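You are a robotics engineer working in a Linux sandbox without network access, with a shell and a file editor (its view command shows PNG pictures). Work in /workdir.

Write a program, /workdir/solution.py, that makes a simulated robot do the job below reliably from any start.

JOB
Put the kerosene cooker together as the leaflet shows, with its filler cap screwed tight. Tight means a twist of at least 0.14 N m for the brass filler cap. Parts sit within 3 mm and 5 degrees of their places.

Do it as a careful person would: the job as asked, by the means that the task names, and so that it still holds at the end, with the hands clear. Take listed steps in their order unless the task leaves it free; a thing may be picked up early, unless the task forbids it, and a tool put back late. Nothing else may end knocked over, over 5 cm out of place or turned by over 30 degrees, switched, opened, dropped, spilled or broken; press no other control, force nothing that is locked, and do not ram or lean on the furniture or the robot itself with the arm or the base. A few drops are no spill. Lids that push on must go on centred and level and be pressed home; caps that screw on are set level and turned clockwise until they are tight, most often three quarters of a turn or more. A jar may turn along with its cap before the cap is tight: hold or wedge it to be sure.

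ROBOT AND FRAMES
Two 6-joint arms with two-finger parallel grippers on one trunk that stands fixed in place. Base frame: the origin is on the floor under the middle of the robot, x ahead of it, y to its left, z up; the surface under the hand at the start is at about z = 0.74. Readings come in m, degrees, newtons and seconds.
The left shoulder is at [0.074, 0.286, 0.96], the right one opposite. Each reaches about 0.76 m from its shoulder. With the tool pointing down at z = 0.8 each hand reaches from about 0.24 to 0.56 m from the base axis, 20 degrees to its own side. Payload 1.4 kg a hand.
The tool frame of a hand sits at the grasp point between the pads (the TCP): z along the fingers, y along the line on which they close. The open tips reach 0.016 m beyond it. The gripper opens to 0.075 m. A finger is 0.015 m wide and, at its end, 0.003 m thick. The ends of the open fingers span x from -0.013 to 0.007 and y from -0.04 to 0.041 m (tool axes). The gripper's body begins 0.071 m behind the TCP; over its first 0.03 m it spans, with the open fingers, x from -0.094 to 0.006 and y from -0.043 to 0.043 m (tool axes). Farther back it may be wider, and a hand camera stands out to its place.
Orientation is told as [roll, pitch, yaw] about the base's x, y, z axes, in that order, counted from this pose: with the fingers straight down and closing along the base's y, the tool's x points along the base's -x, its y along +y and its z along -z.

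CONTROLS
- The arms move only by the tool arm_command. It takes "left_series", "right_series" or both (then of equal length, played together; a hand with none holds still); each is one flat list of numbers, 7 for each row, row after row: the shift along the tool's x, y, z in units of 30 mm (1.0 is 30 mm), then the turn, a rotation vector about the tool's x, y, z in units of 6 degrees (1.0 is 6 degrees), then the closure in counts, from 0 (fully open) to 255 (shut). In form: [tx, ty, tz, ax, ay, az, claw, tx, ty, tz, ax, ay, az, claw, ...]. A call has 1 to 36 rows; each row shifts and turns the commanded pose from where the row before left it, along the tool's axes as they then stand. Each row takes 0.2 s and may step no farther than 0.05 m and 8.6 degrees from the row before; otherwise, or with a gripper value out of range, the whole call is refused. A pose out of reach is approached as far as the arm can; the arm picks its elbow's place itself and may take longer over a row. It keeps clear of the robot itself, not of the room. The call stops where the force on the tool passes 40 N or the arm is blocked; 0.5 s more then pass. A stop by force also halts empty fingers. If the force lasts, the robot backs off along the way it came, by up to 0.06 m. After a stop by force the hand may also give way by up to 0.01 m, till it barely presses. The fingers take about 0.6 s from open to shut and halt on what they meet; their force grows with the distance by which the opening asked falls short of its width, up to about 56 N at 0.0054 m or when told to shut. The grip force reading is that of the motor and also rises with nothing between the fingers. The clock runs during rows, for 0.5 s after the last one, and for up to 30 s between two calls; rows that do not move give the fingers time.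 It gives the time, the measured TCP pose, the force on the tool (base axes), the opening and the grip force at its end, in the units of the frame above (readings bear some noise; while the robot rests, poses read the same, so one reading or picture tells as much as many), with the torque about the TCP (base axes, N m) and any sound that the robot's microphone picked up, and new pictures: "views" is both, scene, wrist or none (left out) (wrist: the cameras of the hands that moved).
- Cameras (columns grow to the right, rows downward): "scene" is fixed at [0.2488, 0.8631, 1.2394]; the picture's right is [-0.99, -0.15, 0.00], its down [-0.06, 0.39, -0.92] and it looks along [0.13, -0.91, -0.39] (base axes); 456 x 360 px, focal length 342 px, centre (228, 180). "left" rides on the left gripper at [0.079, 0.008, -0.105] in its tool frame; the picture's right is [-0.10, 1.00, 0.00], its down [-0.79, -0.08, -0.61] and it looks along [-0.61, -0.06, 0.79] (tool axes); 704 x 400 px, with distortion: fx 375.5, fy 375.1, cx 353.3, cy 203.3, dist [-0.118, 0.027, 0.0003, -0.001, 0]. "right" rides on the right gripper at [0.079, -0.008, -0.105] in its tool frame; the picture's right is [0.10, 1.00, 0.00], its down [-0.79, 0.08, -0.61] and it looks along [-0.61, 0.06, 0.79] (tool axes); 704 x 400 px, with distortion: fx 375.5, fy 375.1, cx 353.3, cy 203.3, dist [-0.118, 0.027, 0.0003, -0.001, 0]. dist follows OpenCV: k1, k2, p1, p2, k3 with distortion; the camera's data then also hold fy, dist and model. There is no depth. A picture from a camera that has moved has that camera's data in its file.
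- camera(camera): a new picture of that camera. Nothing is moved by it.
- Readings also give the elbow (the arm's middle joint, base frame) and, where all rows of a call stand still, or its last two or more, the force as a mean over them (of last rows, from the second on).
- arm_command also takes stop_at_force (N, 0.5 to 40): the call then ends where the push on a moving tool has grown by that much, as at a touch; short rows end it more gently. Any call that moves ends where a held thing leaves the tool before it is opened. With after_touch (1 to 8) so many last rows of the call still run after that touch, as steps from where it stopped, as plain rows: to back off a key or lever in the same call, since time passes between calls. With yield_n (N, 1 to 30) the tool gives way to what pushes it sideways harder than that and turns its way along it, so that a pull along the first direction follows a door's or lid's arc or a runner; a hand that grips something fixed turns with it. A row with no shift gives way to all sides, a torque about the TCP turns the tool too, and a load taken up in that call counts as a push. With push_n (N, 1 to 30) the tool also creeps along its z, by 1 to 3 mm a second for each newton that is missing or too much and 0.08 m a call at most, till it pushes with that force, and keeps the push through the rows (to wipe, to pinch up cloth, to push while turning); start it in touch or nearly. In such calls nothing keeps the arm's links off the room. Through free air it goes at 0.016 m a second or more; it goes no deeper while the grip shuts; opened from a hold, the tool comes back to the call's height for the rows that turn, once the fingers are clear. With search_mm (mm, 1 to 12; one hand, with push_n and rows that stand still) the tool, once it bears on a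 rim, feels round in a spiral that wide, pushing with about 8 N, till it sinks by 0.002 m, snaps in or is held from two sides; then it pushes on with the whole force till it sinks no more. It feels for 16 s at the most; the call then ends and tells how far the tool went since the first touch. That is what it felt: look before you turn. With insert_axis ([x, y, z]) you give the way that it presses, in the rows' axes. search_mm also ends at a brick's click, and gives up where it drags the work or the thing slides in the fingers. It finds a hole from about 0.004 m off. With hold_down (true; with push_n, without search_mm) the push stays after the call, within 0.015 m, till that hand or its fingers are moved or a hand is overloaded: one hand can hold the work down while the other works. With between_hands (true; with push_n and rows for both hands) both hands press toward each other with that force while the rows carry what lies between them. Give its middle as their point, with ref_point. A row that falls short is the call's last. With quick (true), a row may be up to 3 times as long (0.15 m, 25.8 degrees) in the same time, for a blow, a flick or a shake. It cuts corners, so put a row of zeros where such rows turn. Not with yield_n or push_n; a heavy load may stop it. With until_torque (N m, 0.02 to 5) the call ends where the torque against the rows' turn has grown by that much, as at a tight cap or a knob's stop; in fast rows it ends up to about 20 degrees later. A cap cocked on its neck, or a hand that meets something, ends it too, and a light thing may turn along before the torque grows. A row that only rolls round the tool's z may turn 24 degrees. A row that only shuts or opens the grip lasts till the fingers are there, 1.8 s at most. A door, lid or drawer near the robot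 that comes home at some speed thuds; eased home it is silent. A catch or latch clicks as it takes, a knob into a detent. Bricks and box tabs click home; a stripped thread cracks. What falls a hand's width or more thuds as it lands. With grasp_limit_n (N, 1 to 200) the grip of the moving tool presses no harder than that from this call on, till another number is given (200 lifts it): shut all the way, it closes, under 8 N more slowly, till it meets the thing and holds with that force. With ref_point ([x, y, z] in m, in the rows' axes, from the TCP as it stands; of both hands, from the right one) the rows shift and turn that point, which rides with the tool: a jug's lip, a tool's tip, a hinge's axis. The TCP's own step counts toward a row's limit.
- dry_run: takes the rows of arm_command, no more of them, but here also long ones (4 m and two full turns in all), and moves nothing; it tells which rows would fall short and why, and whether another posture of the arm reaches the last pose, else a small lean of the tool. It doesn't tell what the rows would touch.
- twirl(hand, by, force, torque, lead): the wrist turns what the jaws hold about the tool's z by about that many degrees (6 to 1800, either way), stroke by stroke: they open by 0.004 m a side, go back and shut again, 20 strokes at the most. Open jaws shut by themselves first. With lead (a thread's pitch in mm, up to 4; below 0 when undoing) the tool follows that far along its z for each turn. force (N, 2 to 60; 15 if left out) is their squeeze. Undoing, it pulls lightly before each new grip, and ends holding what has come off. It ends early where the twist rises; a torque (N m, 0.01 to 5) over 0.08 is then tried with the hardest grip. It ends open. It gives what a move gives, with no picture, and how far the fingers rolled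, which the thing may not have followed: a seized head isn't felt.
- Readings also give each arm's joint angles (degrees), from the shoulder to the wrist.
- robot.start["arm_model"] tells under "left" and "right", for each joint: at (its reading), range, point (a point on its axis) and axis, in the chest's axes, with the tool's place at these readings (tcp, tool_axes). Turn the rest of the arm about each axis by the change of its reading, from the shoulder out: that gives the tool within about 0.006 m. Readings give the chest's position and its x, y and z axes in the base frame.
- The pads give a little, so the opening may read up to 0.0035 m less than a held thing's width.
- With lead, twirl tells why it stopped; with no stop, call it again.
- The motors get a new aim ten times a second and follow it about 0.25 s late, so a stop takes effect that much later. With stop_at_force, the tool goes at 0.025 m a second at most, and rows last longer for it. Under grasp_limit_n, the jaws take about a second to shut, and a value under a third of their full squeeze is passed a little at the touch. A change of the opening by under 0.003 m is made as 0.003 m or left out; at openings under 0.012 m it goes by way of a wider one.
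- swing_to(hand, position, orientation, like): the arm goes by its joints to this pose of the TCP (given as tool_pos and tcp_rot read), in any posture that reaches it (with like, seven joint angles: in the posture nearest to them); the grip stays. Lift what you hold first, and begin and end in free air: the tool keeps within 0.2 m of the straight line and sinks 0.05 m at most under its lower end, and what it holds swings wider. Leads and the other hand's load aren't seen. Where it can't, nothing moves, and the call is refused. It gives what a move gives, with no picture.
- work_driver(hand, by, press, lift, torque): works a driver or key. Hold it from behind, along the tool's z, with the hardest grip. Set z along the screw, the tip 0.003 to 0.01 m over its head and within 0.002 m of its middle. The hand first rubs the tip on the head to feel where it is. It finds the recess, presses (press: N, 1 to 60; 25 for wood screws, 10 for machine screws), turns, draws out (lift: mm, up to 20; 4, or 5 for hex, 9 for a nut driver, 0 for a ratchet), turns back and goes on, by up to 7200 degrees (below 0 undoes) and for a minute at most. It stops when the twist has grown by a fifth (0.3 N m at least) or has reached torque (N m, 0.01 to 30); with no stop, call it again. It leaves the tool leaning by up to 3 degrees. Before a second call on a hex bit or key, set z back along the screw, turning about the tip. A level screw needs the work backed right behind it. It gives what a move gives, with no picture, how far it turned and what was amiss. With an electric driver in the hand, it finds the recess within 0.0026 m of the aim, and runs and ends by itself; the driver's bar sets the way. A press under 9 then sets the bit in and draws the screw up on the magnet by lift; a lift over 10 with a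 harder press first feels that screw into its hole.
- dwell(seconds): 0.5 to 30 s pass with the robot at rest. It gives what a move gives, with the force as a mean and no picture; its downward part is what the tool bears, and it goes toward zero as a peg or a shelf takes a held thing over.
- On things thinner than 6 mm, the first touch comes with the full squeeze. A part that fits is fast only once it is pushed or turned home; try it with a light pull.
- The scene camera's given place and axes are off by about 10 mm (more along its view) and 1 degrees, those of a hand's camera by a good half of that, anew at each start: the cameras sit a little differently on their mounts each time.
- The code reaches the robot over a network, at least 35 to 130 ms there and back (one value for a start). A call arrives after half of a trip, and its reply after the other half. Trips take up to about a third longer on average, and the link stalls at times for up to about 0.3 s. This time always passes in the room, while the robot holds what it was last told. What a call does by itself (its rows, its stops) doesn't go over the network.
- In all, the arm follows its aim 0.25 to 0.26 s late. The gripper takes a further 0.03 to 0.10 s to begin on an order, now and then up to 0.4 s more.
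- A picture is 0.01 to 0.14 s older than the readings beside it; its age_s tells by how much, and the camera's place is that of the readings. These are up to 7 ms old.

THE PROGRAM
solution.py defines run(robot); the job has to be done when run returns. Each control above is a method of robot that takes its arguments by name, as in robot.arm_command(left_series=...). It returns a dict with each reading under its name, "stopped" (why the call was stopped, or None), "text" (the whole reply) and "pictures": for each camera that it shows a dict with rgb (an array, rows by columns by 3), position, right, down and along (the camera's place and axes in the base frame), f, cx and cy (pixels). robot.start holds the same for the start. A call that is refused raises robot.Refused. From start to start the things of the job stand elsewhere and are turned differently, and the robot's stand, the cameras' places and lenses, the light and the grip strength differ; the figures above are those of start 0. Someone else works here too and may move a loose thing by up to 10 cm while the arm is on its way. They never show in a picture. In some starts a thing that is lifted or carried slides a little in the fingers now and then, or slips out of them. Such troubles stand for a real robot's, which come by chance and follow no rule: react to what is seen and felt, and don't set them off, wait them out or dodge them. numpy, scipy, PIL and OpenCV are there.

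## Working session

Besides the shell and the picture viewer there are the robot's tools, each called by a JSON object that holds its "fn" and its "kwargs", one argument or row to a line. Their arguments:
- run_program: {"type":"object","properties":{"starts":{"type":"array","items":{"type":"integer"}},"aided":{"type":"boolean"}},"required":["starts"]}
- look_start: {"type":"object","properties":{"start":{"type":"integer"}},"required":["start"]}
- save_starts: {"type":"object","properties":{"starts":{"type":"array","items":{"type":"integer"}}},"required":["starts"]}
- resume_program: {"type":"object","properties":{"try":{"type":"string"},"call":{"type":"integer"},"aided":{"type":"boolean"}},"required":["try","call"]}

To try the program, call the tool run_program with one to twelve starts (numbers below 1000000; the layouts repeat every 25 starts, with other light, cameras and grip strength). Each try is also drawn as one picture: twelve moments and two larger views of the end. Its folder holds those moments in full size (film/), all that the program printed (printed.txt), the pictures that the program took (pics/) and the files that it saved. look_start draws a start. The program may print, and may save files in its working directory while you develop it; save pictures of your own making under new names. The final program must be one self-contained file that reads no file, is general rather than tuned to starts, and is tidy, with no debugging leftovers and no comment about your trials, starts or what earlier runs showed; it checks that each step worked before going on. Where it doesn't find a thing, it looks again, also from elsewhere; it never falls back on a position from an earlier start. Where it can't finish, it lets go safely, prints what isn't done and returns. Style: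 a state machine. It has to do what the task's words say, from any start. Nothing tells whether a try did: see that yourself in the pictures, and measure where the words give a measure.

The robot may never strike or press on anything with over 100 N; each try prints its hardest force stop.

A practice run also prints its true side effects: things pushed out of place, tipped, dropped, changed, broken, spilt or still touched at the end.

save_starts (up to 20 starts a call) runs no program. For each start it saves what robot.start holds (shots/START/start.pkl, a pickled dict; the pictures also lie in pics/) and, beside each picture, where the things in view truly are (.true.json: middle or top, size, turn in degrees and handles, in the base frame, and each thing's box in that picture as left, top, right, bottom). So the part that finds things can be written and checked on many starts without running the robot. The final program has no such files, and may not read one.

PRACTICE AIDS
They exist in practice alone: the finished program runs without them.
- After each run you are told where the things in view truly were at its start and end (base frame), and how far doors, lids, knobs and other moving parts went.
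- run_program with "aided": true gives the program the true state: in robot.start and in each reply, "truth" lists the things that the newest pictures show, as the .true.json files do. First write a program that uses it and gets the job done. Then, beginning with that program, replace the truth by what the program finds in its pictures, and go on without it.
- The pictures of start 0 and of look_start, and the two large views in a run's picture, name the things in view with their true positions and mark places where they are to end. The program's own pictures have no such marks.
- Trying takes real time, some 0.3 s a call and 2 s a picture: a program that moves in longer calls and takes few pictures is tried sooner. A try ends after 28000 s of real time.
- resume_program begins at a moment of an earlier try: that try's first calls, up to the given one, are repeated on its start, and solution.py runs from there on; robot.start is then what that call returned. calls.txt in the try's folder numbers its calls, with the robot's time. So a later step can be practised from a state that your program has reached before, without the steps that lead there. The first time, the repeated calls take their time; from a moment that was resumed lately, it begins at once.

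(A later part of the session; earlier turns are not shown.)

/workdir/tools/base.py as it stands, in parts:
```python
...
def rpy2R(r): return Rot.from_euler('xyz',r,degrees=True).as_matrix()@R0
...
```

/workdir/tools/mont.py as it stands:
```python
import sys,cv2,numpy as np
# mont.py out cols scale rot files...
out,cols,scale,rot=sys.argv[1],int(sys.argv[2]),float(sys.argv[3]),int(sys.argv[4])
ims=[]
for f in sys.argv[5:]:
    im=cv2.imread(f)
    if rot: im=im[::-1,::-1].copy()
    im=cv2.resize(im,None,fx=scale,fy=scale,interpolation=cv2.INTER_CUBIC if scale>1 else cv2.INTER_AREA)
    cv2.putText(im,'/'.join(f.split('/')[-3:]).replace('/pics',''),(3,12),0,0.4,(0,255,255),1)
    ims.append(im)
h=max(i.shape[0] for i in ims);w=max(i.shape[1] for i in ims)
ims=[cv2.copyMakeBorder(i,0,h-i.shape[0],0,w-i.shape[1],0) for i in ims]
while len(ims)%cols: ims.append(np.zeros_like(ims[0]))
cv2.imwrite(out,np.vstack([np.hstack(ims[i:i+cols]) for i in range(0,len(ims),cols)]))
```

{"fn": "run_program", "kwargs": {
  "starts": [0],
  "aided": true
}}

```text
start 0: the program ran to its end; ended at 120 s after 111 calls; force stops 0; side effects: none; picture: runs/004_start0/film.png
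truly, at the start (base frame, m): teal kerosene tank middle [0.44, -0.08, 0.787], turned -90.0 degrees; wick burner middle [0.297, 0.127, 0.791], turned -22.0 degrees; capped inner sleeve middle [0.286, 0.32, 0.791], turned -20.0 degrees; pierced outer sleeve middle [0.515, 0.26, 0.789], turned 37.0 degrees; red heat jacket middle [0.531, 0.119, 0.797], turned -168.0 degrees; cooker leg middle [0.295, -0.425, 0.827], turned -90.0 degrees; cooker leg middle [0.365, -0.425, 0.827], turned -90.0 degrees; cooker leg middle [0.435, -0.425, 0.827], turned -90.0 degrees; cooker leg middle [0.505, -0.425, 0.827], turned -90.0 degrees; black pan support middle [0.55, -0.297, 0.765], turned -62.0 degrees; brass filler cap middle [0.356, -0.239, 0.762], turned 10.0 degrees; cream work board middle [0.4, -0.08, 0.754], turned -90.0 degrees
truly, at the end (base frame, m): teal kerosene tank middle [0.44, -0.08, 0.787], turned -90.0 degrees; wick burner middle [0.297, 0.127, 0.791], turned -22.0 degrees; capped inner sleeve middle [0.286, 0.32, 0.791], turned -20.0 degrees; pierced outer sleeve middle [0.515, 0.26, 0.789], turned 37.0 degrees; red heat jacket middle [0.531, 0.119, 0.797], turned -168.0 degrees; cooker leg middle [0.505, -0.425, 0.827], turned -90.0 degrees; black pan support middle [0.55, -0.297, 0.765], turned -62.0 degrees; brass filler cap middle [0.356, -0.239, 0.762], turned 10.0 degrees; cream work board middle [0.4, -0.08, 0.754], turned -90.0 degrees; kerosene cooker leaflet middle [0.749, 0.174, 0.873], turned -101.0 degrees
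.4, 0.0, 67.5, 68.7, 90.5, 0.5] None 85.1
right cmd [ 0.4372 -0.377   0.9437] [  0.  -25.   35.4] err [ 0.7  0.4 -4. ] [ 0.3  0.9 -0.7] [2.0, -0.2, 0.6] [-14.7, 16.9, 0.0, 94.1, 53.0, 71.7, -46.8] None 87.2
right cmd [ 0.3494 -0.2982  0.939 ] [  0.  -35.    0.4] err [ 0.5 -0.4 -2. ] [0.2 0.8 0.1] [1.1, 0.2, 1.4] [0.1, -16.6, 0.0, 132.4, 30.0, 89.5, -0.4] None 89.3
right cmd [ 0.4362 -0.2184  0.9437] [ -0.  -25.  -34.6] err [-2.1 -0.9 -0.5] [ 0.5 -0.   0. ] [-1.8, -0.6, -1.0] [15.5, 15.2, 0.0, 95.7, 52.1, 108.5, 47.2] None 91.3
right cmd [ 0.3533 -0.2396  0.9485] [ 0.  10.  11.6] err [-1.1 -0.1 -0.1] [-0.4 -0.5 -0.5] [-2.0, -0.1, 0.3] [11.8, 24.7, 0.0, 84.0, 80.8, 90.3, 0.6] None 94.0
right cmd [ 0.3285 -0.2172  0.9452] [  0.    0.  -38.4] err [-0.3  1.3 -2.2] [-0.2  0.6  0.8] [1.7, 1.1, 0.5] [10.5, 9.1, 0.0, 103.3, 68.2, 89.7, 48.1] None 96.5
right cmd [ 0.2858 -0.2535  0.9449] [  0.  -10.   11.6] err [ 0.4 -1.3 -0.8] [-0.5  0.5 -0.5] [1.7, 0.8, 0.9] [11.7, -7.7, 0.0, 119.1, 59.2, 90.6, 0.5] None 99.0
right cmd [ 0.3393 -0.2699  0.9452] [ 0.   0.  61.6] err [-0.3 -0.2 -0.8] [-0.1 -0.3 -1.1] [-1.1, -1.6, 0.1] [12.7, 8.1, 0.0, 103.9, 67.6, 89.8, -47.9] None 101.4
right cmd [ 0.261  -0.3396  0.9407] [  0.  -25.   46.6] err [ 1.8 -0.6  0.4] [-0.1  0.6 -0. ] [1.6, -0.8, 1.1] [-18.4, -20.5, 0.0, 129.7, 59.7, 68.1, -62.8] None 103.3
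right cmd [ 0.229  -0.1842  0.9407] [  0.  -25.  -23.4] err [-0.5  1.5 -2.8] [0.1 0.3 0.3] [-0.6, -1.4, -0.4] [42.4, -20.8, 0.0, 130.6, 59.3, 112.3, 63.3] None 106.2
right cmd [ 0.4381 -0.0793  0.8866] [  0.    0.  -19.9] err [1.4 0.7 1. ] [ 0.1 -0.9 -0.3] [-2.5, -0.4, -0.2] [26.3, 47.2, 0.0, 59.1, 73.0, 90.5, 46.5] None 108.7
right cmd [ 0.4233 -0.0896  0.8847] [  0.  -10.   30.1] err [ 2.7 -3.5 -5.7] [-0.3  1.  -1. ] [3.0, 0.4, 1.7] [29.6, 36.9, 0.0, 77.8, 56.3, 90.4, 0.5] None 111.1
right cmd [ 0.4397 -0.082   0.8866] [ 0.   0.  80.1] err [ 1.5 -0.5  1.6] [ 0.  -0.6 -0.7] [-2.7, -2.2, -1.1] [33.7, 47.5, 0.0, 58.5, 73.6, 89.6, -45.7] None 113.6
right cmd [ 0.4184 -0.1264  0.8833] [  0.  -25.   65.1] err [ 2.   1.4 -5. ] [-0.1  1.   0.6] [2.4, 1.8, 0.0] [23.3, 22.2, 0.0, 101.6, 38.1, 74.2, -39.8] None 115.5
right cmd [ 0.3675 -0.122   0.8839] [  0.  -35.   30.1] err [ 1.9  0.9 -2.3] [-0.1  0.7  0.1] [2.3, 1.0, -0.1] [30.1, 3.4, 0.0, 128.4, 13.8, 90.0, -0.1] None 117.5
right cmd [ 0.3891 -0.0756  0.8833] [  0.  -25.   -4.9] err [ 0.3 -1.1 -1. ] [ 0.4 -0.1 -0.2] [-1.8, -1.0, -0.6] [36.9, 20.4, 0.0, 103.3, 36.9, 106.2, 39.2] None 119.6
```

```bash
cd /workdir; ls runs/004_start0; python3 - <<'EOF'
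import pickle,cv2,numpy as np
L=pickle.load(open('runs/004_start0/log.pkl','rb'))
print([(i,l['tag']) for i,l in enumerate(L)])
import os; os.makedirs('d/s0',exist_ok=True)
for i,l in enumerate(L): cv2.imwrite(f'd/s0/{i:02d}.png',l['pic']['rgb'][...,::-1])
EOF
python3 tools/mont.py v/a.png 2 1 1 d/s0/0[0-7].png
```

```text
calls.txt
film
film.png
log.pkl
pics
printed.txt
solution.py
[(0, 'burner'), (1, 'burner'), (2, 'burner'), (3, 'burner'), (4, 'burner'), (5, 'burner'), (6, 'burner'), (7, 'inner'), (8, 'inner'), (9, 'inner'), (10, 'inner'), (11, 'inner'), (12, 'inner'), (13, 'inner'), (14, 'outer'), (15, 'outer'), (16, 'outer'), (17, 'outer'), (18, 'outer'), (19, 'outer'), (20, 'jacket'), (21, 'jacket'), (22, 'jacket'), (23, 'jacket'), (24, 'tank'), (25, 'tank'), (26, 'tank'), (27, 'leg'), (28, 'leg'), (29, 'leg'), (30, 'leg'), (31, 'leg'), (32, 'leg'), (33, 'leg'), (34, 'leg'), (35, 'leg'), (36, 'leg'), (37, 'leg'), (38, 'leg'), (39, 'support'), (40, 'support'), (41, 'support'), (42, 'support'), (43, 'cap'), (44, 'cap'), (45, 'cap'), (46, 'cap'), (47, 'cap'), (48, 'cap'), (49, 'tank'), (50, 'tank'), (51, 'tank'), (52, 'tank'), (53, 'tank'), (54, 'tank')]
```

View /workdir/v/a.png

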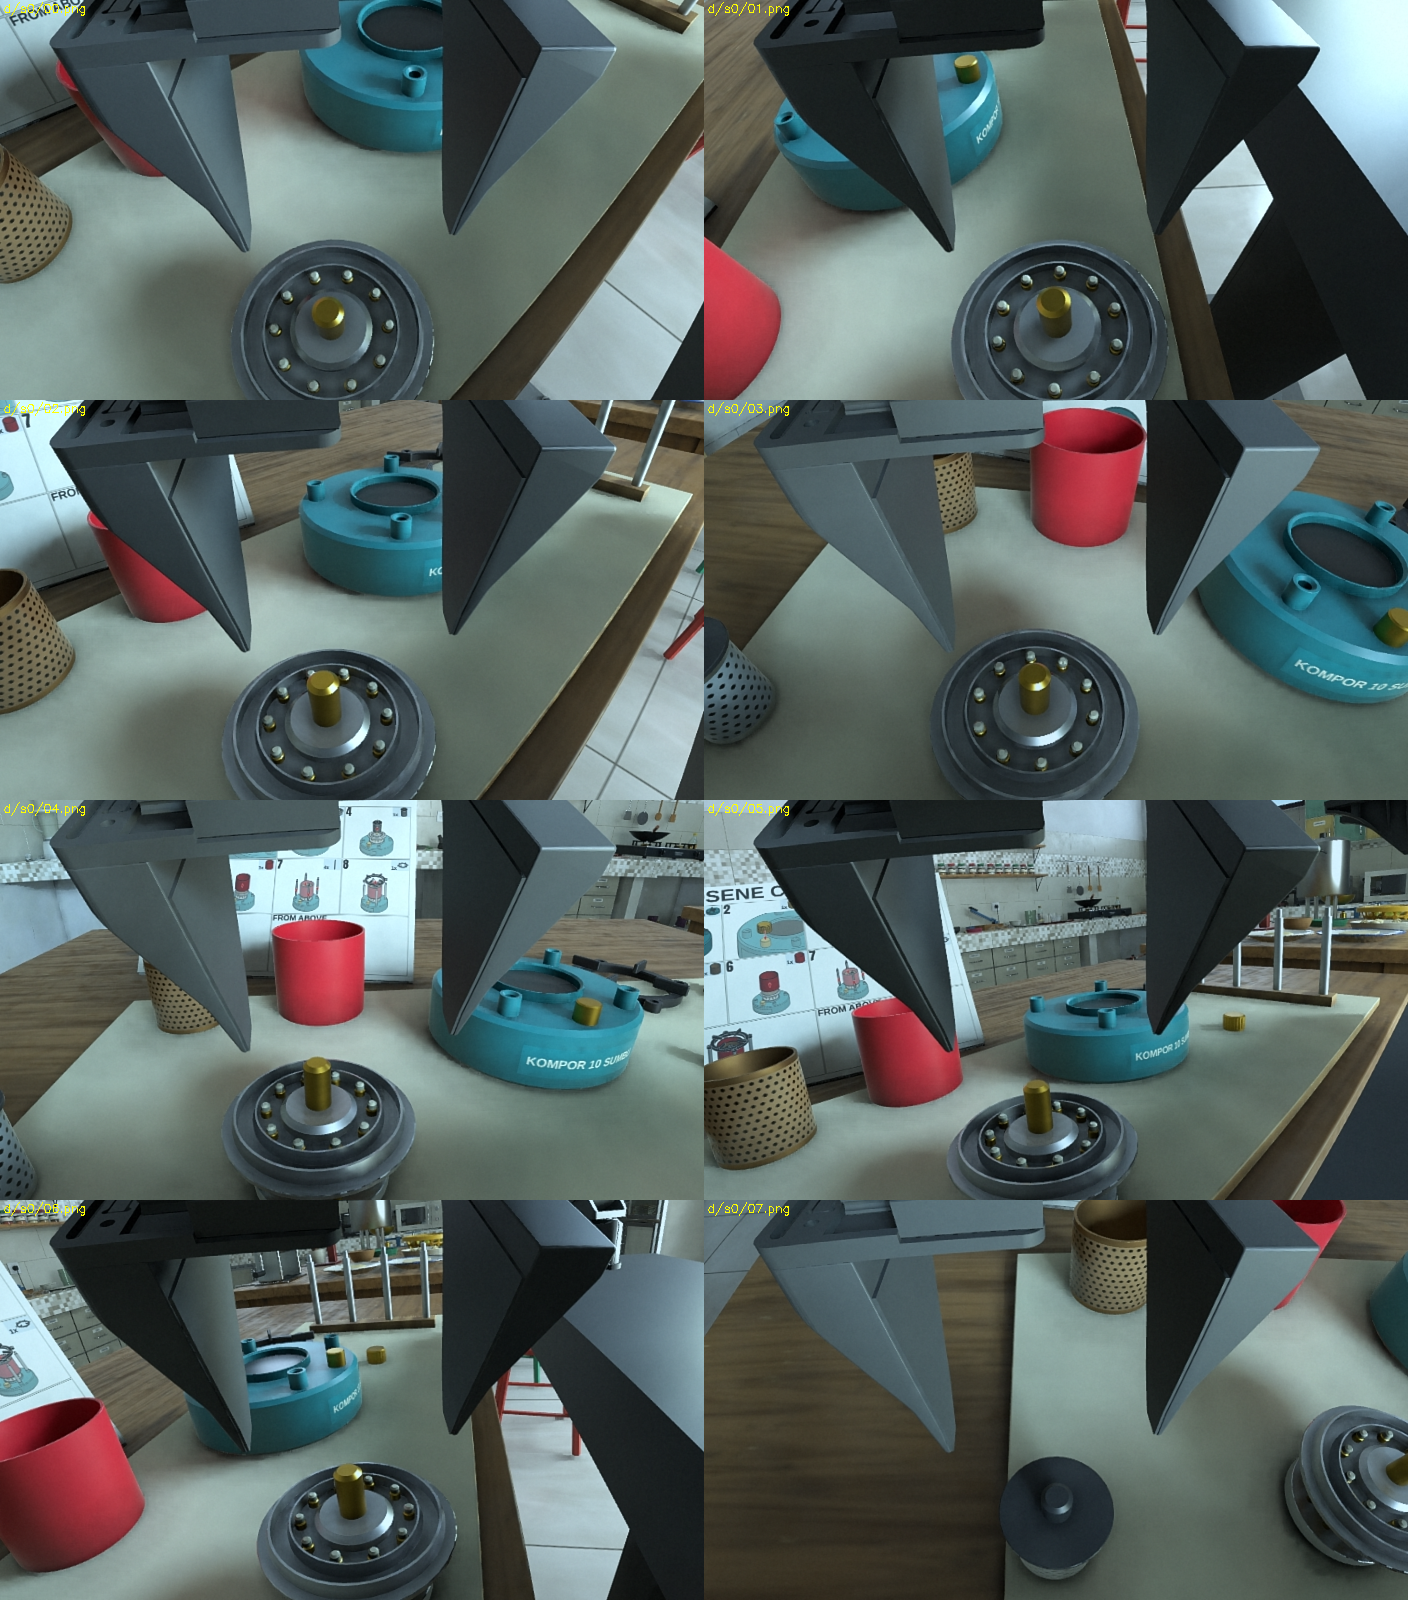

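```bash
cd /workdir; python3 tools/mont.py v/a.png 2 1 1 d/s0/{12,18,22,30,33,40,41,47,50,53}.png
```

```text
(no output)
```

View /workdir/v/a.png

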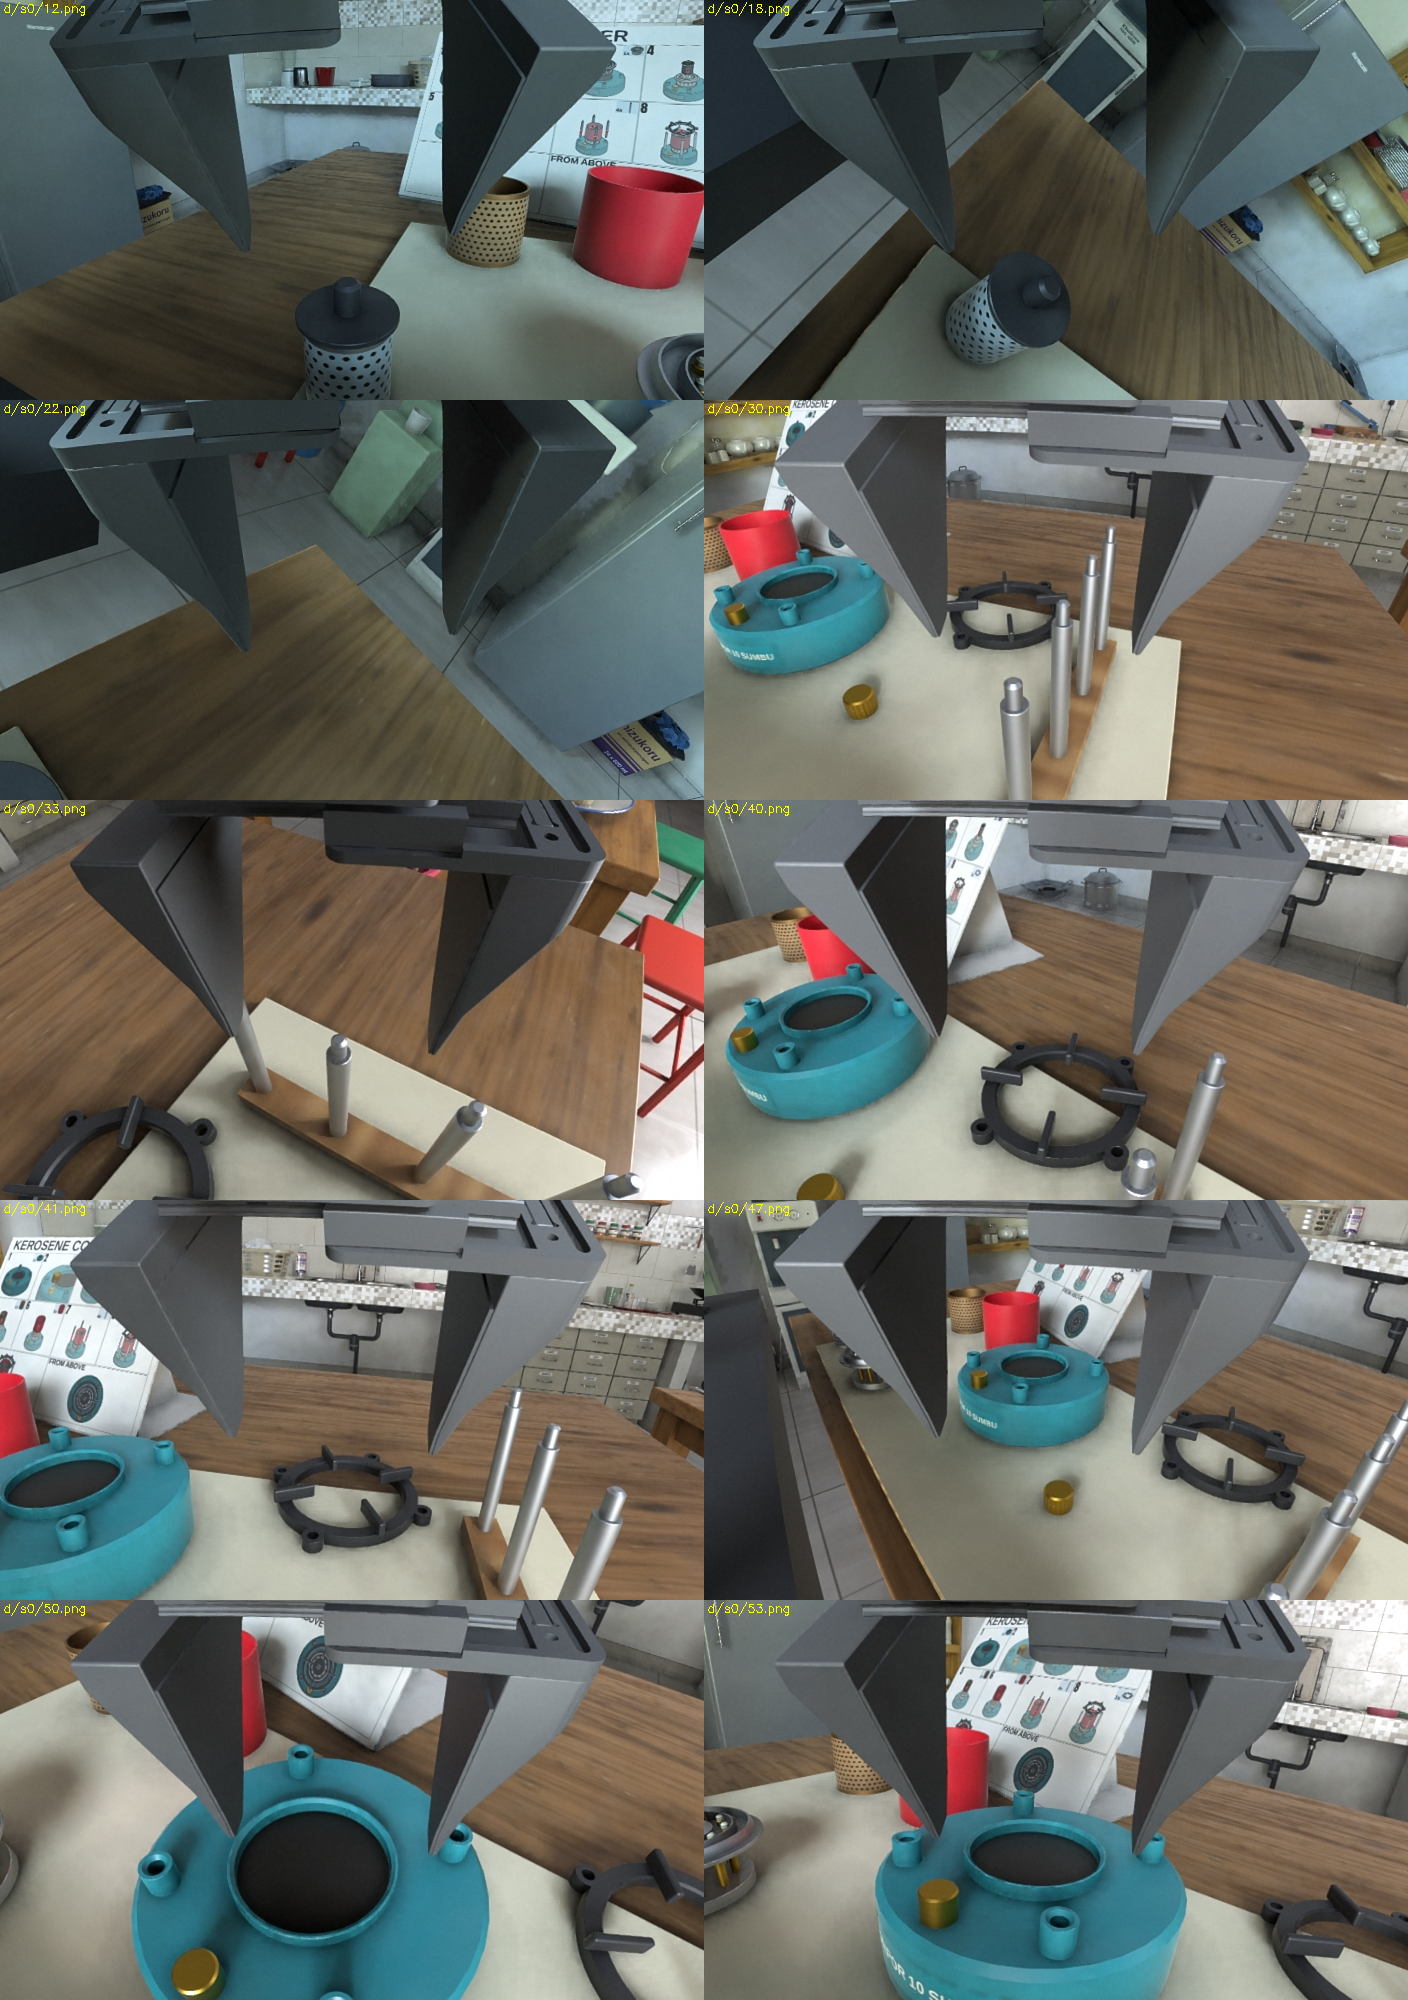

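```bash
cd /workdir; grep "^left" runs/004_start0/printed.txt | cut -c1-200
```

```text
left cmd [0.311  0.1168 0.8796] [  0.   10.  -36.1] err [-0.6 -0.9  4.9] [-0.  -0.4  0.3] [0.1, -0.9, 0.4] [36.3, 30.3, 0.0, 90.5, 68.8, 90.0, 0.4] None 2.0
left cmd [0.2974 0.1216 0.872 ] [  0.    0.  -86.1] err [ 0.2  0.7 -1.7] [-0.5  0.5  0.6] [1.4, -0.9, 0.1] [42.6, 17.5, 0.0, 110.0, 53.2, 89.9, -43.0] None 4.5
left cmd [0.2899 0.1322 0.8717] [ -0.  -10.  -36.1] err [-0.9 -1.6 -1.4] [-0.4  0.5 -0.7] [2.2, -1.5, -0.3] [36.2, 8.7, 0.0, 119.9, 41.9, 89.5, -0.6] None 6.9
left cmd [0.3022 0.1283 0.872 ] [ 0.   0.  13.9] err [-1.   0.9  0.1] [ 0.1 -0.6 -0.7] [-1.1, 0.7, -0.5] [29.7, 16.2, 0.0, 111.1, 52.3, 90.4, 42.9] None 9.4
left cmd [0.2604 0.1277 0.8735] [ -0.  -25.   -1.1] err [-0.2 -0.8  0.2] [-0.4  0.9  0.2] [1.8, -0.9, 0.3] [44.9, -6.0, 0.0, 135.3, 32.5, 106.2, 41.3] None 11.3
left cmd [0.2496 0.1616 0.8714] [  0.  -35.  -36.1] err [ 1.3 -0.5  1.6] [ 0.6 -0.1 -0.1] [0.5, -0.9, -0.6] [36.5, -26.2, 0.0, 153.8, 17.3, 90.8, 0.2] None 13.3
left cmd [0.2852 0.1616 0.8735] [ -0.  -25.  -71.1] err [-1.4  2.  -0.9] [0.2 0.2 0. ] [-1.2, -0.1, -1.5] [26.9, -6.7, 0.0, 136.3, 31.9, 73.1, -41.4] None 15.4
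left cmd [0.3033 0.3215 0.8796] [ 0.  10.   5.1] err [-1.5 -1.9 -0.2] [-0.5 -0.3 -0.9] [-1.6, -1.0, -1.0] [-4.8, 16.9, 0.0, 111.2, 61.7, 89.6, -0.5] None 18.7
left cmd [0.2898 0.3162 0.872 ] [  0.    0.  -44.9] err [ 0.4  1.6 -0.3] [-0.2  0.4  0.4] [1.3, -0.5, 0.1] [2.9, 3.9, 0.0, 126.2, 50.4, 90.1, -41.5] None 21.1
left cmd [0.2773 0.3192 0.8717] [  0.  -10.    5.1] err [ 0.9 -1.1  0.1] [-0.3  0.2 -0.4] [-0.1, -0.5, 1.0] [-4.9, -5.9, 0.0, 134.6, 41.5, 89.7, -0.2] None 23.6
left cmd [0.2891 0.3244 0.872 ] [ 0.   0.  55.1] err [-1.4 -0.8 -0.5] [ 0.1 -0.2 -0.8] [-1.5, 0.4, -0.1] [-13.1, 3.0, 0.0, 127.1, 49.8, 90.2, 41.2] None 26.1
left cmd [0.258  0.2964 0.8735] [  0.  -25.   40.1] err [ 3.7 -0.4  0.2] [-0.4  0.5 -0.1] [0.8, 0.7, 0.5] [6.9, -21.7, 0.0, 146.7, 37.4, 107.3, 44.1] None 28.0
left cmd [0.2275 0.3148 0.8714] [  0.  -35.    5.1] err [ 21.6 -10.7   3.2] [-0.6  5.8 21.8] [1.2, -0.7, 1.1] [5.2, -32.6, 0.0, 153.5, 33.4, 104.5, 28.7] None 29.2
left cmd [0.2543 0.3383 0.8735] [  0.  -25.  -29.9] err [ -6.  -33.7   0.6] [-0.7 -4.1 56.2] [1.2, -1.4, 1.7] [4.7, -33.0, 0.0, 153.8, 33.3, 103.9, 27.6] None 30.1
left cmd [0.5139 0.2616 0.8886] [  0.   0. -55.] err [-265.7   43.   -14.5] [ -0.8 -29.1  81.4] [0.9, -1.3, 0.9] [4.7, -33.0, 0.0, 153.8, 33.3, 103.8, 27.7] None 31.0
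left cmd [0.4958 0.2617 0.8867] [  0. -10.  -5.] err [-245.9   23.7  -18.8] [-25.6 -16.   89.1] [0.7, 0.3, 0.9] [16.0, -40.5, 0.0, 160.6, 36.1, 117.7, 88.2] None 33.4
left cmd [0.5136 0.2586 0.8886] [ 0.  0. 45.] err [-259.2   45.6  -12.2] [-29.9   4.2  77.5] [0.8, 0.2, -0.3] [-3.4, -52.2, 0.0, 165.0, 38.9, 100.8, 117.6] None 35.9
left cmd [0.4707 0.2344 0.8853] [  0. -25.  30.] err [-216.3   69.8   -8.9] [-29.9  29.2  92.5] [1.2, -0.9, 0.2] [-3.4, -52.2, 0.0, 165.0, 38.9, 100.8, 117.6] None 36.8
left cmd [0.4399 0.2666 0.8804] [  0. -35.  -5.] err [-189.8   31.2   -7.1] [-32.7  35.  122.6] [1.2, 2.1, 0.9] [3.2, -54.6, 0.0, 166.3, 39.4, 106.1, 116.6] None 37.9
left cmd [0.4758 0.2929 0.8853] [  0. -25. -40.] err [-226.1    5.7  -11.9] [-34.6  24.5 155.9] [1.6, -0.5, 0.7] [2.7, -57.5, 0.0, 167.6, 38.9, 106.1, 114.0] None 38.7
left cmd [0.5179 0.124  0.8862] [ -0. -10. -21.] err [-227.3  337.2  -10.2] [-25.5  30.3 145.8] [0.5, -1.3, 1.7] [-59.0, -3.1, 0.0, 143.7, 22.0, 62.5, 74.8] None 40.8
left cmd [0.4884 0.1084 0.8864] [  0. -25.  14.] err [-169.8  355.9   13.5] [ -3.7  40.6 147.9] [-1.7, -1.5, 0.2] [-46.4, -2.8, 0.0, 130.7, 41.8, 77.6, 117.1] None 42.9
left cmd [0.4684 0.1431 0.8829] [  0. -35. -21.] err [-147.9  283.4   18.5] [-24.   32.9 156.5] [0.3, 0.4, 1.1] [-29.5, -15.4, 0.0, 140.5, 32.2, 98.2, 103.8] None 45.0
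left cmd [0.5065 0.1554 0.8864] [ -0. -25. -56.] err [-218.9  279.3   -7.8] [-38.9  14.8 160.3] [1.2, 1.2, 0.5] [-46.6, -23.4, 0.0, 158.4, 6.7, 77.3, 58.5] None 47.0
left cmd [ 0.3896 -0.0711  0.8833] [  0. -25. -10.] err [ 74.2 644.4 111.1] [-19.   35.6 150.2] [-0.7, -0.2, -0.9] [-41.5, 27.5, 0.0, 72.7, 59.4, 82.9, 101.7] None 49.5
left cmd [ 0.3808 -0.0208  0.8839] [  0. -35. -45.] err [ 67.6 548.3 102.3] [-35.5  23.2 163.2] [2.1, 2.1, 0.8] [-33.4, 8.8, 0.0, 102.6, 31.8, 96.5, 78.8] None 51.6
left cmd [ 0.4311 -0.0296  0.8833] [  0. -25. -80.] err [ -9.6 587.8  83.2] [-44.2  -0.2 167.8] [0.0, -0.5, 1.0] [-45.8, 8.2, 0.0, 113.5, 11.4, 71.7, 39.6] None 53.6
left cmd [0.3  0.35 1.  ] [  0. -10.   0.] err [  8.9 -49.   20.6] [-29.8  25.3 123. ] [-0.5, 0.7, 0.4] [-9.8, -40.2, 0.0, 133.0, 54.0, 89.1, 117.6] None 55.9
```

```bash
cd /workdir; cat > tools/sfm.py <<'EOF'
import sys,pickle,numpy as np,cv2
sys.path.insert(0,'/workdir/tools')
from base import *
import scipy.sparse as sp, scipy.sparse.linalg as spl
np.set_printoptions(precision=3,suppress=True,linewidth=200)
K=np.array([[375.5,0,353.3],[0,375.1,203.3],[0,0,1]]);D=np.array([-0.118,0.027,0.0003,-0.001,0])
def undist(uv): return cv2.undistortPointsIter(np.asarray(uv,float).reshape(-1,1,2),K,D,None,None,(3,30,1e-9)).reshape(-1,2)
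def campose(p): 
    R=np.array([p['right'],p['down'],p['along']]).T
    return np.array(p['position']),Rot.from_matrix(R).as_matrix()
def hand_mask(side):
    m=np.full((400,704),255,np.uint8)
    P=[np.array([[30,0],[370,0],[370,75],[265,85],[275,275],[225,275],[75,135],[30,60]]),np.array([[420,0],[645,0],[645,70],[470,260],[420,260]])]
    for p in P:
        p=p.copy()
        if side=='right': p[:,0]=690-p[:,0]
        cv2.fillPoly(m,[p],0)
    m=cv2.erode(m,np.ones((15,15),np.uint8))
    return m[::-1,::-1].copy()
def tracks(L):
    sift=cv2.SIFT_create(contrastThreshold=0.015,enable_precise_upscale=True)
    F=[]
    for l in L:
        g=cv2.cvtColor(l['pic']['rgb'],cv2.COLOR_RGB2GRAY)
        k,d=sift.detectAndCompute(g,hand_mask(l['side']))
        d=np.sqrt(d/d.sum(1,keepdims=True))
        F.append((undist([x.pt for x in k]),d))
    C=[campose(l['pic']) for l in L]
    par={}
    def find(a):
        while par.setdefault(a,a)!=a: par[a]=par[par[a]];a=par[a]
        return a
    for i in range(len(L)):
        for j in range(i):
            if C[i][1][:,2]@C[j][1][:,2]<.4: continue
            S=F[i][1]@F[j][1].T
            b=S.argmax(1);s1=S.max(1);ok=S.argmax(0)[b]==np.arange(len(b))
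            S[np.arange(len(b)),b]=-1;s2=S.max(1)
            ok&=np.sqrt(np.maximum(2-2*s1,0))<.75*np.sqrt(2-2*s2)
            a=np.nonzero(ok)[0];b=b[a]
            if len(a)<15: continue
            ra=np.c_[F[i][0][a],np.ones(len(a))]@C[i][1].T;rb=np.c_[F[j][0][b],np.ones(len(a))]@C[j][1].T
            ra/=np.linalg.norm(ra,axis=1)[:,None];rb/=np.linalg.norm(rb,axis=1)[:,None]
            t=C[i][0]-C[j][0];t/=np.linalg.norm(t)
            ok=abs(np.cross(ra,rb)@t)<.15;a=a[ok];b=b[ok]
            if len(a)<15: continue
            E,m=cv2.findEssentialMat(F[i][0][a],F[j][0][b],np.eye(3),cv2.USAC_MAGSAC,.999,.8/375)
            if E is None or m.sum()<15: continue
            for x,y in zip(a[m.ravel()>0],b[m.ravel()>0]): par[find((i,x))]=find((j,y))
    G={}
    for k in list(par): G.setdefault(find(k),[]).append(k)
    obs=[];n=0
    for g in G.values():
        if len({i for i,_ in g})!=len(g) or len(g)<3: continue
        for i,x in g: obs.append((i,n,*F[i][0][x]))
        n+=1
    return np.array(obs)
def tri(obs,P,R):
    ci=obs[:,0].astype(int);pi=obs[:,1].astype(int);n=pi.max()+1
    r=np.einsum('nij,nj->ni',R[ci],np.c_[obs[:,2:],np.ones(len(obs))]);r/=np.linalg.norm(r,axis=1)[:,None]
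    best=np.zeros((n,3));be=np.full(n,1e9)
    first=np.zeros(n,int);first[pi[::-1]]=np.arange(len(pi))[::-1]
    for d in np.geomspace(.12,8,80):
        X=P[ci[first]]+r[first]*d
        v=X[pi]-P[ci];v/=np.linalg.norm(v,axis=1)[:,None]
        e=np.bincount(pi,np.linalg.norm(v-r,axis=1),n)
        k=e<be;best[k]=X[k];be[k]=e[k]
    return best
def skew(v):
    S=np.zeros(v.shape[:-1]+(3,3));S[...,0,1]=-v[...,2];S[...,0,2]=v[...,1];S[...,1,0]=v[...,2];S[...,1,2]=-v[...,0];S[...,2,0]=-v[...,1];S[...,2,1]=v[...,0];return S
def ba(obs,P0,Rs0,iters=40):
    P=P0.copy();R=Rs0.copy();X=tri(obs,P,R)
    ci=obs[:,0].astype(int);pi=obs[:,1].astype(int);nc=len(P);n=len(X);m=len(obs)
    for it in range(iters):
        if it in(6,12): X=tri(obs,P,R)
        sc=max(.6,25*.75**it)
        d=X[pi]-P[ci];c=np.einsum('nji,nj->ni',R[ci],d);c[:,2]=np.maximum(c[:,2],.03)
        e=(c[:,:2]/c[:,2:]-obs[:,2:])*375
        w=1/(1+(e**2).sum(1)/sc**2)/(sc/2)**2
        J=np.zeros((m,2,3));J[:,0,0]=J[:,1,1]=375/c[:,2];J[:,:,2]=-375*c[:,:2]/c[:,2:]**2
        Jx=J@R[ci].transpose(0,2,1);Jc=np.concatenate([-Jx,Jx@skew(d)],2)
        Hc=np.zeros((nc,6,6));gc=np.zeros((nc,6));Hx=np.zeros((n,3,3));gx=np.zeros((n,3))
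        np.add.at(Hc,ci,w[:,None,None]*Jc.transpose(0,2,1)@Jc);np.add.at(gc,ci,w[:,None]*np.einsum('nij,ni->nj',Jc,e))
        np.add.at(Hx,pi,w[:,None,None]*Jx.transpose(0,2,1)@Jx);np.add.at(gx,pi,w[:,None]*np.einsum('nij,ni->nj',Jx,e))
        pw=np.r_[[1/.01**2]*3,[1/.07**2]*3]
        Hc+=np.diag(pw);gc+=pw*np.c_[P-P0,Rot.from_matrix(R@Rs0.transpose(0,2,1)).as_rotvec()]
        Hx+=np.eye(3)*(1/(.15*np.linalg.norm(X-[.4,0,.9],axis=1)+.02)**2)[:,None,None]
        Hi=np.linalg.inv(Hx)
        Wb=w[:,None,None]*Jc.transpose(0,2,1)@Jx
        rows=(ci[:,None,None]*6+np.arange(6)[None,:,None]+0*np.arange(3)).ravel();cols=(pi[:,None,None]*3+0*np.arange(6)[None,:,None]+np.arange(3)).ravel()
        W=sp.csr_matrix((Wb.ravel(),(rows,cols)),(nc*6,n*3));Hm=sp.bsr_matrix((Hi,np.arange(n),np.arange(n+1)))
        WH=W@Hm;S=sp.block_diag(list(Hc)).toarray()-(WH@W.T).toarray()
        dc=-np.linalg.solve(S,gc.ravel()-WH@gx.ravel());dx=-(Hm@(gx.ravel()+W.T@dc))
        dc=dc.reshape(-1,6);P+=dc[:,:3];R=Rot.from_rotvec(dc[:,3:]).as_matrix()@R;X+=dx.reshape(-1,3)
    en=np.linalg.norm(e,axis=1)
    print('median px',np.median(en),'inl',(en<1.5).mean(),len(en))
    return P,R,X,np.bincount(ci,en<1.5,nc)
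if __name__=='__main__':
    f=sys.argv[1];L=pickle.load(open(f+'/log.pkl','rb'))
    obs=tracks(L)
    C=[campose(l['pic']) for l in L];P0=np.array([c[0] for c in C]);Rs=np.array([c[1] for c in C])
    P,R,X,cnt=ba(obs,P0,Rs)
    pickle.dump((P,R,X,cnt,obs),open(f+'/sfm.pkl','wb'))
    if len(sys.argv)>2:
      for i,l in enumerate(L):
        Rt=rpy2R(l['read'][l['side']+'_tcp_rot'])
        print(i,l['side'][0],int(cnt[i]),'dp',((P[i]-P0[i])*1000).round(1),'drot',Rot.from_matrix(R[i]@Rs[i].T).as_rotvec(degrees=True).round(2),'tool',(Rt.T@Rot.from_matrix(R[i]@Rs[i].T).as_rotvec(degrees=True)).round(2),l['read'][l['side']+'_joint angles'])
EOF
time python3 tools/sfm.py runs/004_start0 v
```

```text
median px 0.2255722119773964 inl 0.8071065989847716 2561
0 l 1 dp [-0.2  0.9  0.2] drot [0.68 0.   0.64] tool [-0.44  0.4  -0.73] [36.3, 30.3, 0.0, 90.5, 68.8, 90.0, 0.4]
1 l 0 dp [0. 0. 0.] drot [0. 0. 0.] tool [0. 0. 0.] [42.6, 17.5, 0.0, 110.0, 53.2, 89.9, -43.0]
2 l 1 dp [0.7 0.6 1.2] drot [ 0.56 -1.33  0.35] tool [-1.28 -0.73 -0.14] [36.2, 8.7, 0.0, 119.9, 41.9, 89.5, -0.6]
3 l 0 dp [0. 0. 0.] drot [0. 0. 0.] tool [0. 0. 0.] [29.7, 16.2, 0.0, 111.1, 52.3, 90.4, 42.9]
4 l 22 dp [-6.3 27.  11.9] drot [-5.78 -3.64 -5.83] tool [ 7.61 -3.71  3.01] [44.9, -6.0, 0.0, 135.3, 32.5, 106.2, 41.3]
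5 l 4 dp [-4.7 -1.6 -2.5] drot [-5.94 -3.74  2.89] tool [ 0.46 -6.48 -3.92] [36.5, -26.2, 0.0, 153.8, 17.3, 90.8, 0.2]
6 l 0 dp [0. 0. 0.] drot [0. 0. 0.] tool [0. 0. 0.] [26.9, -6.7, 0.0, 136.3, 31.9, 73.1, -41.4]
7 l 0 dp [0. 0. 0.] drot [0. 0. 0.] tool [0. 0. 0.] [-4.8, 16.9, 0.0, 111.2, 61.7, 89.6, -0.5]
8 l 0 dp [0. 0. 0.] drot [0. 0. 0.] tool [0. 0. 0.] [2.9, 3.9, 0.0, 126.2, 50.4, 90.1, -41.5]
9 l 0 dp [0. 0. 0.] drot [0. 0. 0.] tool [0. 0. 0.] [-4.9, -5.9, 0.0, 134.6, 41.5, 89.7, -0.2]
10 l 4 dp [ -5.5 -17.5  -0.7] drot [ -3.03  -0.99 -12.31] tool [ 2.62  1.86 12.31] [-13.1, 3.0, 0.0, 127.1, 49.8, 90.2, 41.2]
11 l 34 dp [0.4 1.8 3.3] drot [ -4.55  -4.51 -12.34] tool [10.93 -0.47  8.58] [6.9, -21.7, 0.0, 146.7, 37.4, 107.3, 44.1]
12 l 197 dp [ 13.8 -12.3  11.4] drot [ -5.24  -4.79 -11.98] tool [11.81 -1.83  7.15] [5.2, -32.6, 0.0, 153.5, 33.4, 104.5, 28.7]
13 l 210 dp [ 14.2 -13.   11.3] drot [ -5.12  -4.68 -12.03] tool [11.68 -1.83  7.3 ] [4.7, -33.0, 0.0, 153.8, 33.3, 103.9, 27.6]
14 l 208 dp [ 14.2 -12.9  11.4] drot [ -5.09  -4.74 -12.07] tool [11.7  -1.88  7.33] [4.7, -33.0, 0.0, 153.8, 33.3, 103.8, 27.7]
15 l 55 dp [-18.8  24.2  23.9] drot [ -5.62  -4.21 -12.52] tool [9.77 8.61 6.04] [16.0, -40.5, 0.0, 160.6, 36.1, 117.7, 88.2]
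16 l 96 dp [-17.2   7.6   8.9] drot [ -3.68  -4.69 -12.4 ] tool [ 1.07 11.11  8.04] [-3.4, -52.2, 0.0, 165.0, 38.9, 100.8, 117.6]
17 l 96 dp [-17.2   7.6   9.1] drot [ -3.68  -4.69 -12.4 ] tool [ 1.06 11.11  8.04] [-3.4, -52.2, 0.0, 165.0, 38.9, 100.8, 117.6]
18 l 93 dp [-16.   11.7  15. ] drot [ -4.51  -4.62 -12.21] tool [ 2.01 11.76  6.96] [3.2, -54.6, 0.0, 166.3, 39.4, 106.1, 116.6]
19 l 86 dp [-15.1  12.5  15.5] drot [ -4.56  -4.69 -12.33] tool [ 2.34 12.05  6.64] [2.7, -57.5, 0.0, 167.6, 38.9, 106.1, 114.0]
20 l 26 dp [6.  7.  6.6] drot [ -0.59  -2.3  -12.95] tool [-3.04  7.08 10.68] [-59.0, -3.1, 0.0, 143.7, 22.0, 62.5, 74.8]
21 l 0 dp [0. 0. 0.] drot [0. 0. 0.] tool [0. 0. 0.] [-46.4, -2.8, 0.0, 130.7, 41.8, 77.6, 117.1]
22 l 30 dp [-6.5 -5.9 16.9] drot [ -2.51  -2.97 -12.75] tool [ 0.76  8.72 10.05] [-29.5, -15.4, 0.0, 140.5, 32.2, 98.2, 103.8]
23 l 65 dp [-2.2  7.6  2.7] drot [ -1.05  -2.87 -12.64] tool [4.72 8.87 8.25] [-46.6, -23.4, 0.0, 158.4, 6.7, 77.3, 58.5]
24 l 11 dp [ 18.7 -32.   -6.8] drot [ -2.62  -2.44 -12.5 ] tool [-2.74  7.33 10.38] [-41.5, 27.5, 0.0, 72.7, 59.4, 82.9, 101.7]
25 l 56 dp [  4.8 -20.5  -2.9] drot [ -2.6   -2.95 -12.56] tool [3.91 9.97 7.64] [-33.4, 8.8, 0.0, 102.6, 31.8, 96.5, 78.8]
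26 l 103 dp [ 13.   -2.4 -15.3] drot [ -1.66  -3.01 -13.08] tool [8.35 8.45 6.48] [-45.8, 8.2, 0.0, 113.5, 11.4, 71.7, 39.6]
27 r 0 dp [0. 0. 0.] drot [0. 0. 0.] tool [0. 0. 0.] [-26.9, 17.7, 0.0, 91.6, 70.8, 90.1, 45.4]
28 r 28 dp [10.4  1.7 -3. ] drot [-3.47  2.14  4.68] tool [ 3.21  0.6  -5.28] [-22.5, 7.8, 0.0, 104.5, 58.3, 90.4, 0.4]
29 r 39 dp [24.8  8.9  1.2] drot [-3.35  2.01  4.93] tool [ 2.04  3.32 -4.94] [-18.3, 17.5, 0.0, 92.2, 70.1, 89.6, -45.3]
30 r 40 dp [22.8 -2.7 -0.8] drot [-2.49  2.11  5.07] tool [-0.29  2.62 -5.42] [-35.3, -7.8, 0.0, 120.2, 51.0, 72.3, -45.7]
31 r 59 dp [ 5.8 -9.2 -8.3] drot [-3.38  1.93  4.31] tool [ 0.72  0.52 -5.74] [-22.3, -34.8, 0.0, 141.4, 38.8, 89.9, -0.2]
32 r 49 dp [ -5.8  -0.4 -11.8] drot [-4.27  1.95  4.69] tool [ 1.63 -2.5  -5.93] [-9.0, -8.7, 0.0, 121.4, 50.0, 108.0, 45.2]
33 r 0 dp [0. 0. 0.] drot [0. 0. 0.] tool [0. 0. 0.] [-21.8, 32.9, 0.0, 69.8, 76.8, 90.4, 46.0]
34 r 31 dp [10.1  6.5 -2.2] drot [-3.6   2.29  4.65] tool [ 3.36  0.94 -5.26] [-18.4, 22.3, 0.0, 86.2, 62.3, 90.5, 0.8]
35 r 14 dp [25.3 13.2  2.6] drot [-3.25  2.29  5.04] tool [ 1.58  3.63 -5.05] [-15.0, 33.1, 0.0, 69.1, 77.6, 89.8, -45.9]
36 r 41 dp [21.8  3.7 -0.1] drot [-2.84  2.14  4.98] tool [-0.14  2.85 -5.41] [-28.9, 6.0, 0.0, 107.0, 49.5, 73.1, -43.2]
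37 r 89 dp [ 6.  -4.4 -7.1] drot [-3.51  1.99  4.33] tool [ 0.82  0.8  -5.81] [-18.7, -17.3, 0.0, 132.3, 30.5, 89.8, -0.4]
38 r 32 dp [-7.   3.9 -9.8] drot [-4.17  2.02  4.63] tool [ 1.79 -2.1  -5.94] [-8.0, 4.8, 0.0, 108.4, 48.6, 107.1, 42.6]
39 r 0 dp [0. 0. 0.] drot [0. 0. 0.] tool [0. 0. 0.] [0.2, 33.4, 0.0, 67.5, 68.7, 90.5, 0.5]
40 r 16 dp [17.6 10.7 -1.4] drot [-3.75  2.11  4.84] tool [-0.26  3.9  -5.17] [-14.7, 16.9, 0.0, 94.1, 53.0, 71.7, -46.8]
41 r 62 dp [  3.9  -9.1 -10.1] drot [-4.45  1.7   4.49] tool [ 1.14  1.76 -6.2 ] [0.1, -16.6, 0.0, 132.4, 30.0, 89.5, -0.4]
42 r 37 dp [-13.3  -0.9 -18.1] drot [-5.52  1.39  4.71] tool [ 2.84 -1.93 -6.54] [15.5, 15.2, 0.0, 95.7, 52.1, 108.5, 47.2]
43 r 4 dp [-23.5  37.7   6.2] drot [-3.49 -0.61 -6.88] tool [2.36 0.13 7.37] [11.8, 24.7, 0.0, 84.0, 80.8, 90.3, 0.6]
44 r 15 dp [ -8.3  -2.6 -15.4] drot [-5.14  1.43  5.35] tool [ 5.   -2.02 -5.29] [10.5, 9.1, 0.0, 103.3, 68.2, 89.7, 48.1]
45 r 5 dp [-17.4   1.8 -35.9] drot [-11.01  -3.99   6.81] tool [10.29 -1.88 -8.61] [11.7, -7.7, 0.0, 119.1, 59.2, 90.6, 0.5]
46 r 0 dp [0. 0. 0.] drot [0. 0. 0.] tool [0. 0. 0.] [12.7, 8.1, 0.0, 103.9, 67.6, 89.8, -47.9]
47 r 29 dp [21.  -3.2 -3. ] drot [-3.51  2.02  5.1 ] tool [-1.25  3.93 -5.04] [-18.4, -20.5, 0.0, 129.7, 59.7, 68.1, -62.8]
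48 r 41 dp [ -6.1 -21.9 -21.1] drot [-6.41 -0.04  4.92] tool [ 3.29 -2.54 -6.94] [42.4, -20.8, 0.0, 130.6, 59.3, 112.3, 63.3]
49 r 4 dp [-2.7 -4.3 -2.3] drot [-4.85  4.16  5.4 ] tool [ 5.91  2.24 -5.49] [26.3, 47.2, 0.0, 59.1, 73.0, 90.5, 46.5]
50 r 0 dp [0. 0. 0.] drot [0. 0. 0.] tool [0. 0. 0.] [29.6, 36.9, 0.0, 77.8, 56.3, 90.4, 0.5]
51 r 0 dp [0. 0. 0.] drot [0. 0. 0.] tool [0. 0. 0.] [33.7, 47.5, 0.0, 58.5, 73.6, 89.6, -45.7]
52 r 0 dp [0. 0. 0.] drot [0. 0. 0.] tool [0. 0. 0.] [23.3, 22.2, 0.0, 101.6, 38.1, 74.2, -39.8]
53 r 20 dp [ -1.1 -12.3 -14.1] drot [-6.01  0.88  4.33] tool [ 1.49  3.77 -6.26] [30.1, 3.4, 0.0, 128.4, 13.8, 90.0, -0.1]
54 r 14 dp [-48.8  -4.   28.6] drot [-6.04  1.28  4.63] tool [ 3.58  0.78 -6.78] [36.9, 20.4, 0.0, 103.3, 36.9, 106.2, 39.2]
real	0m9.945s
user	0m14.208s
sys	0m1.373s
```

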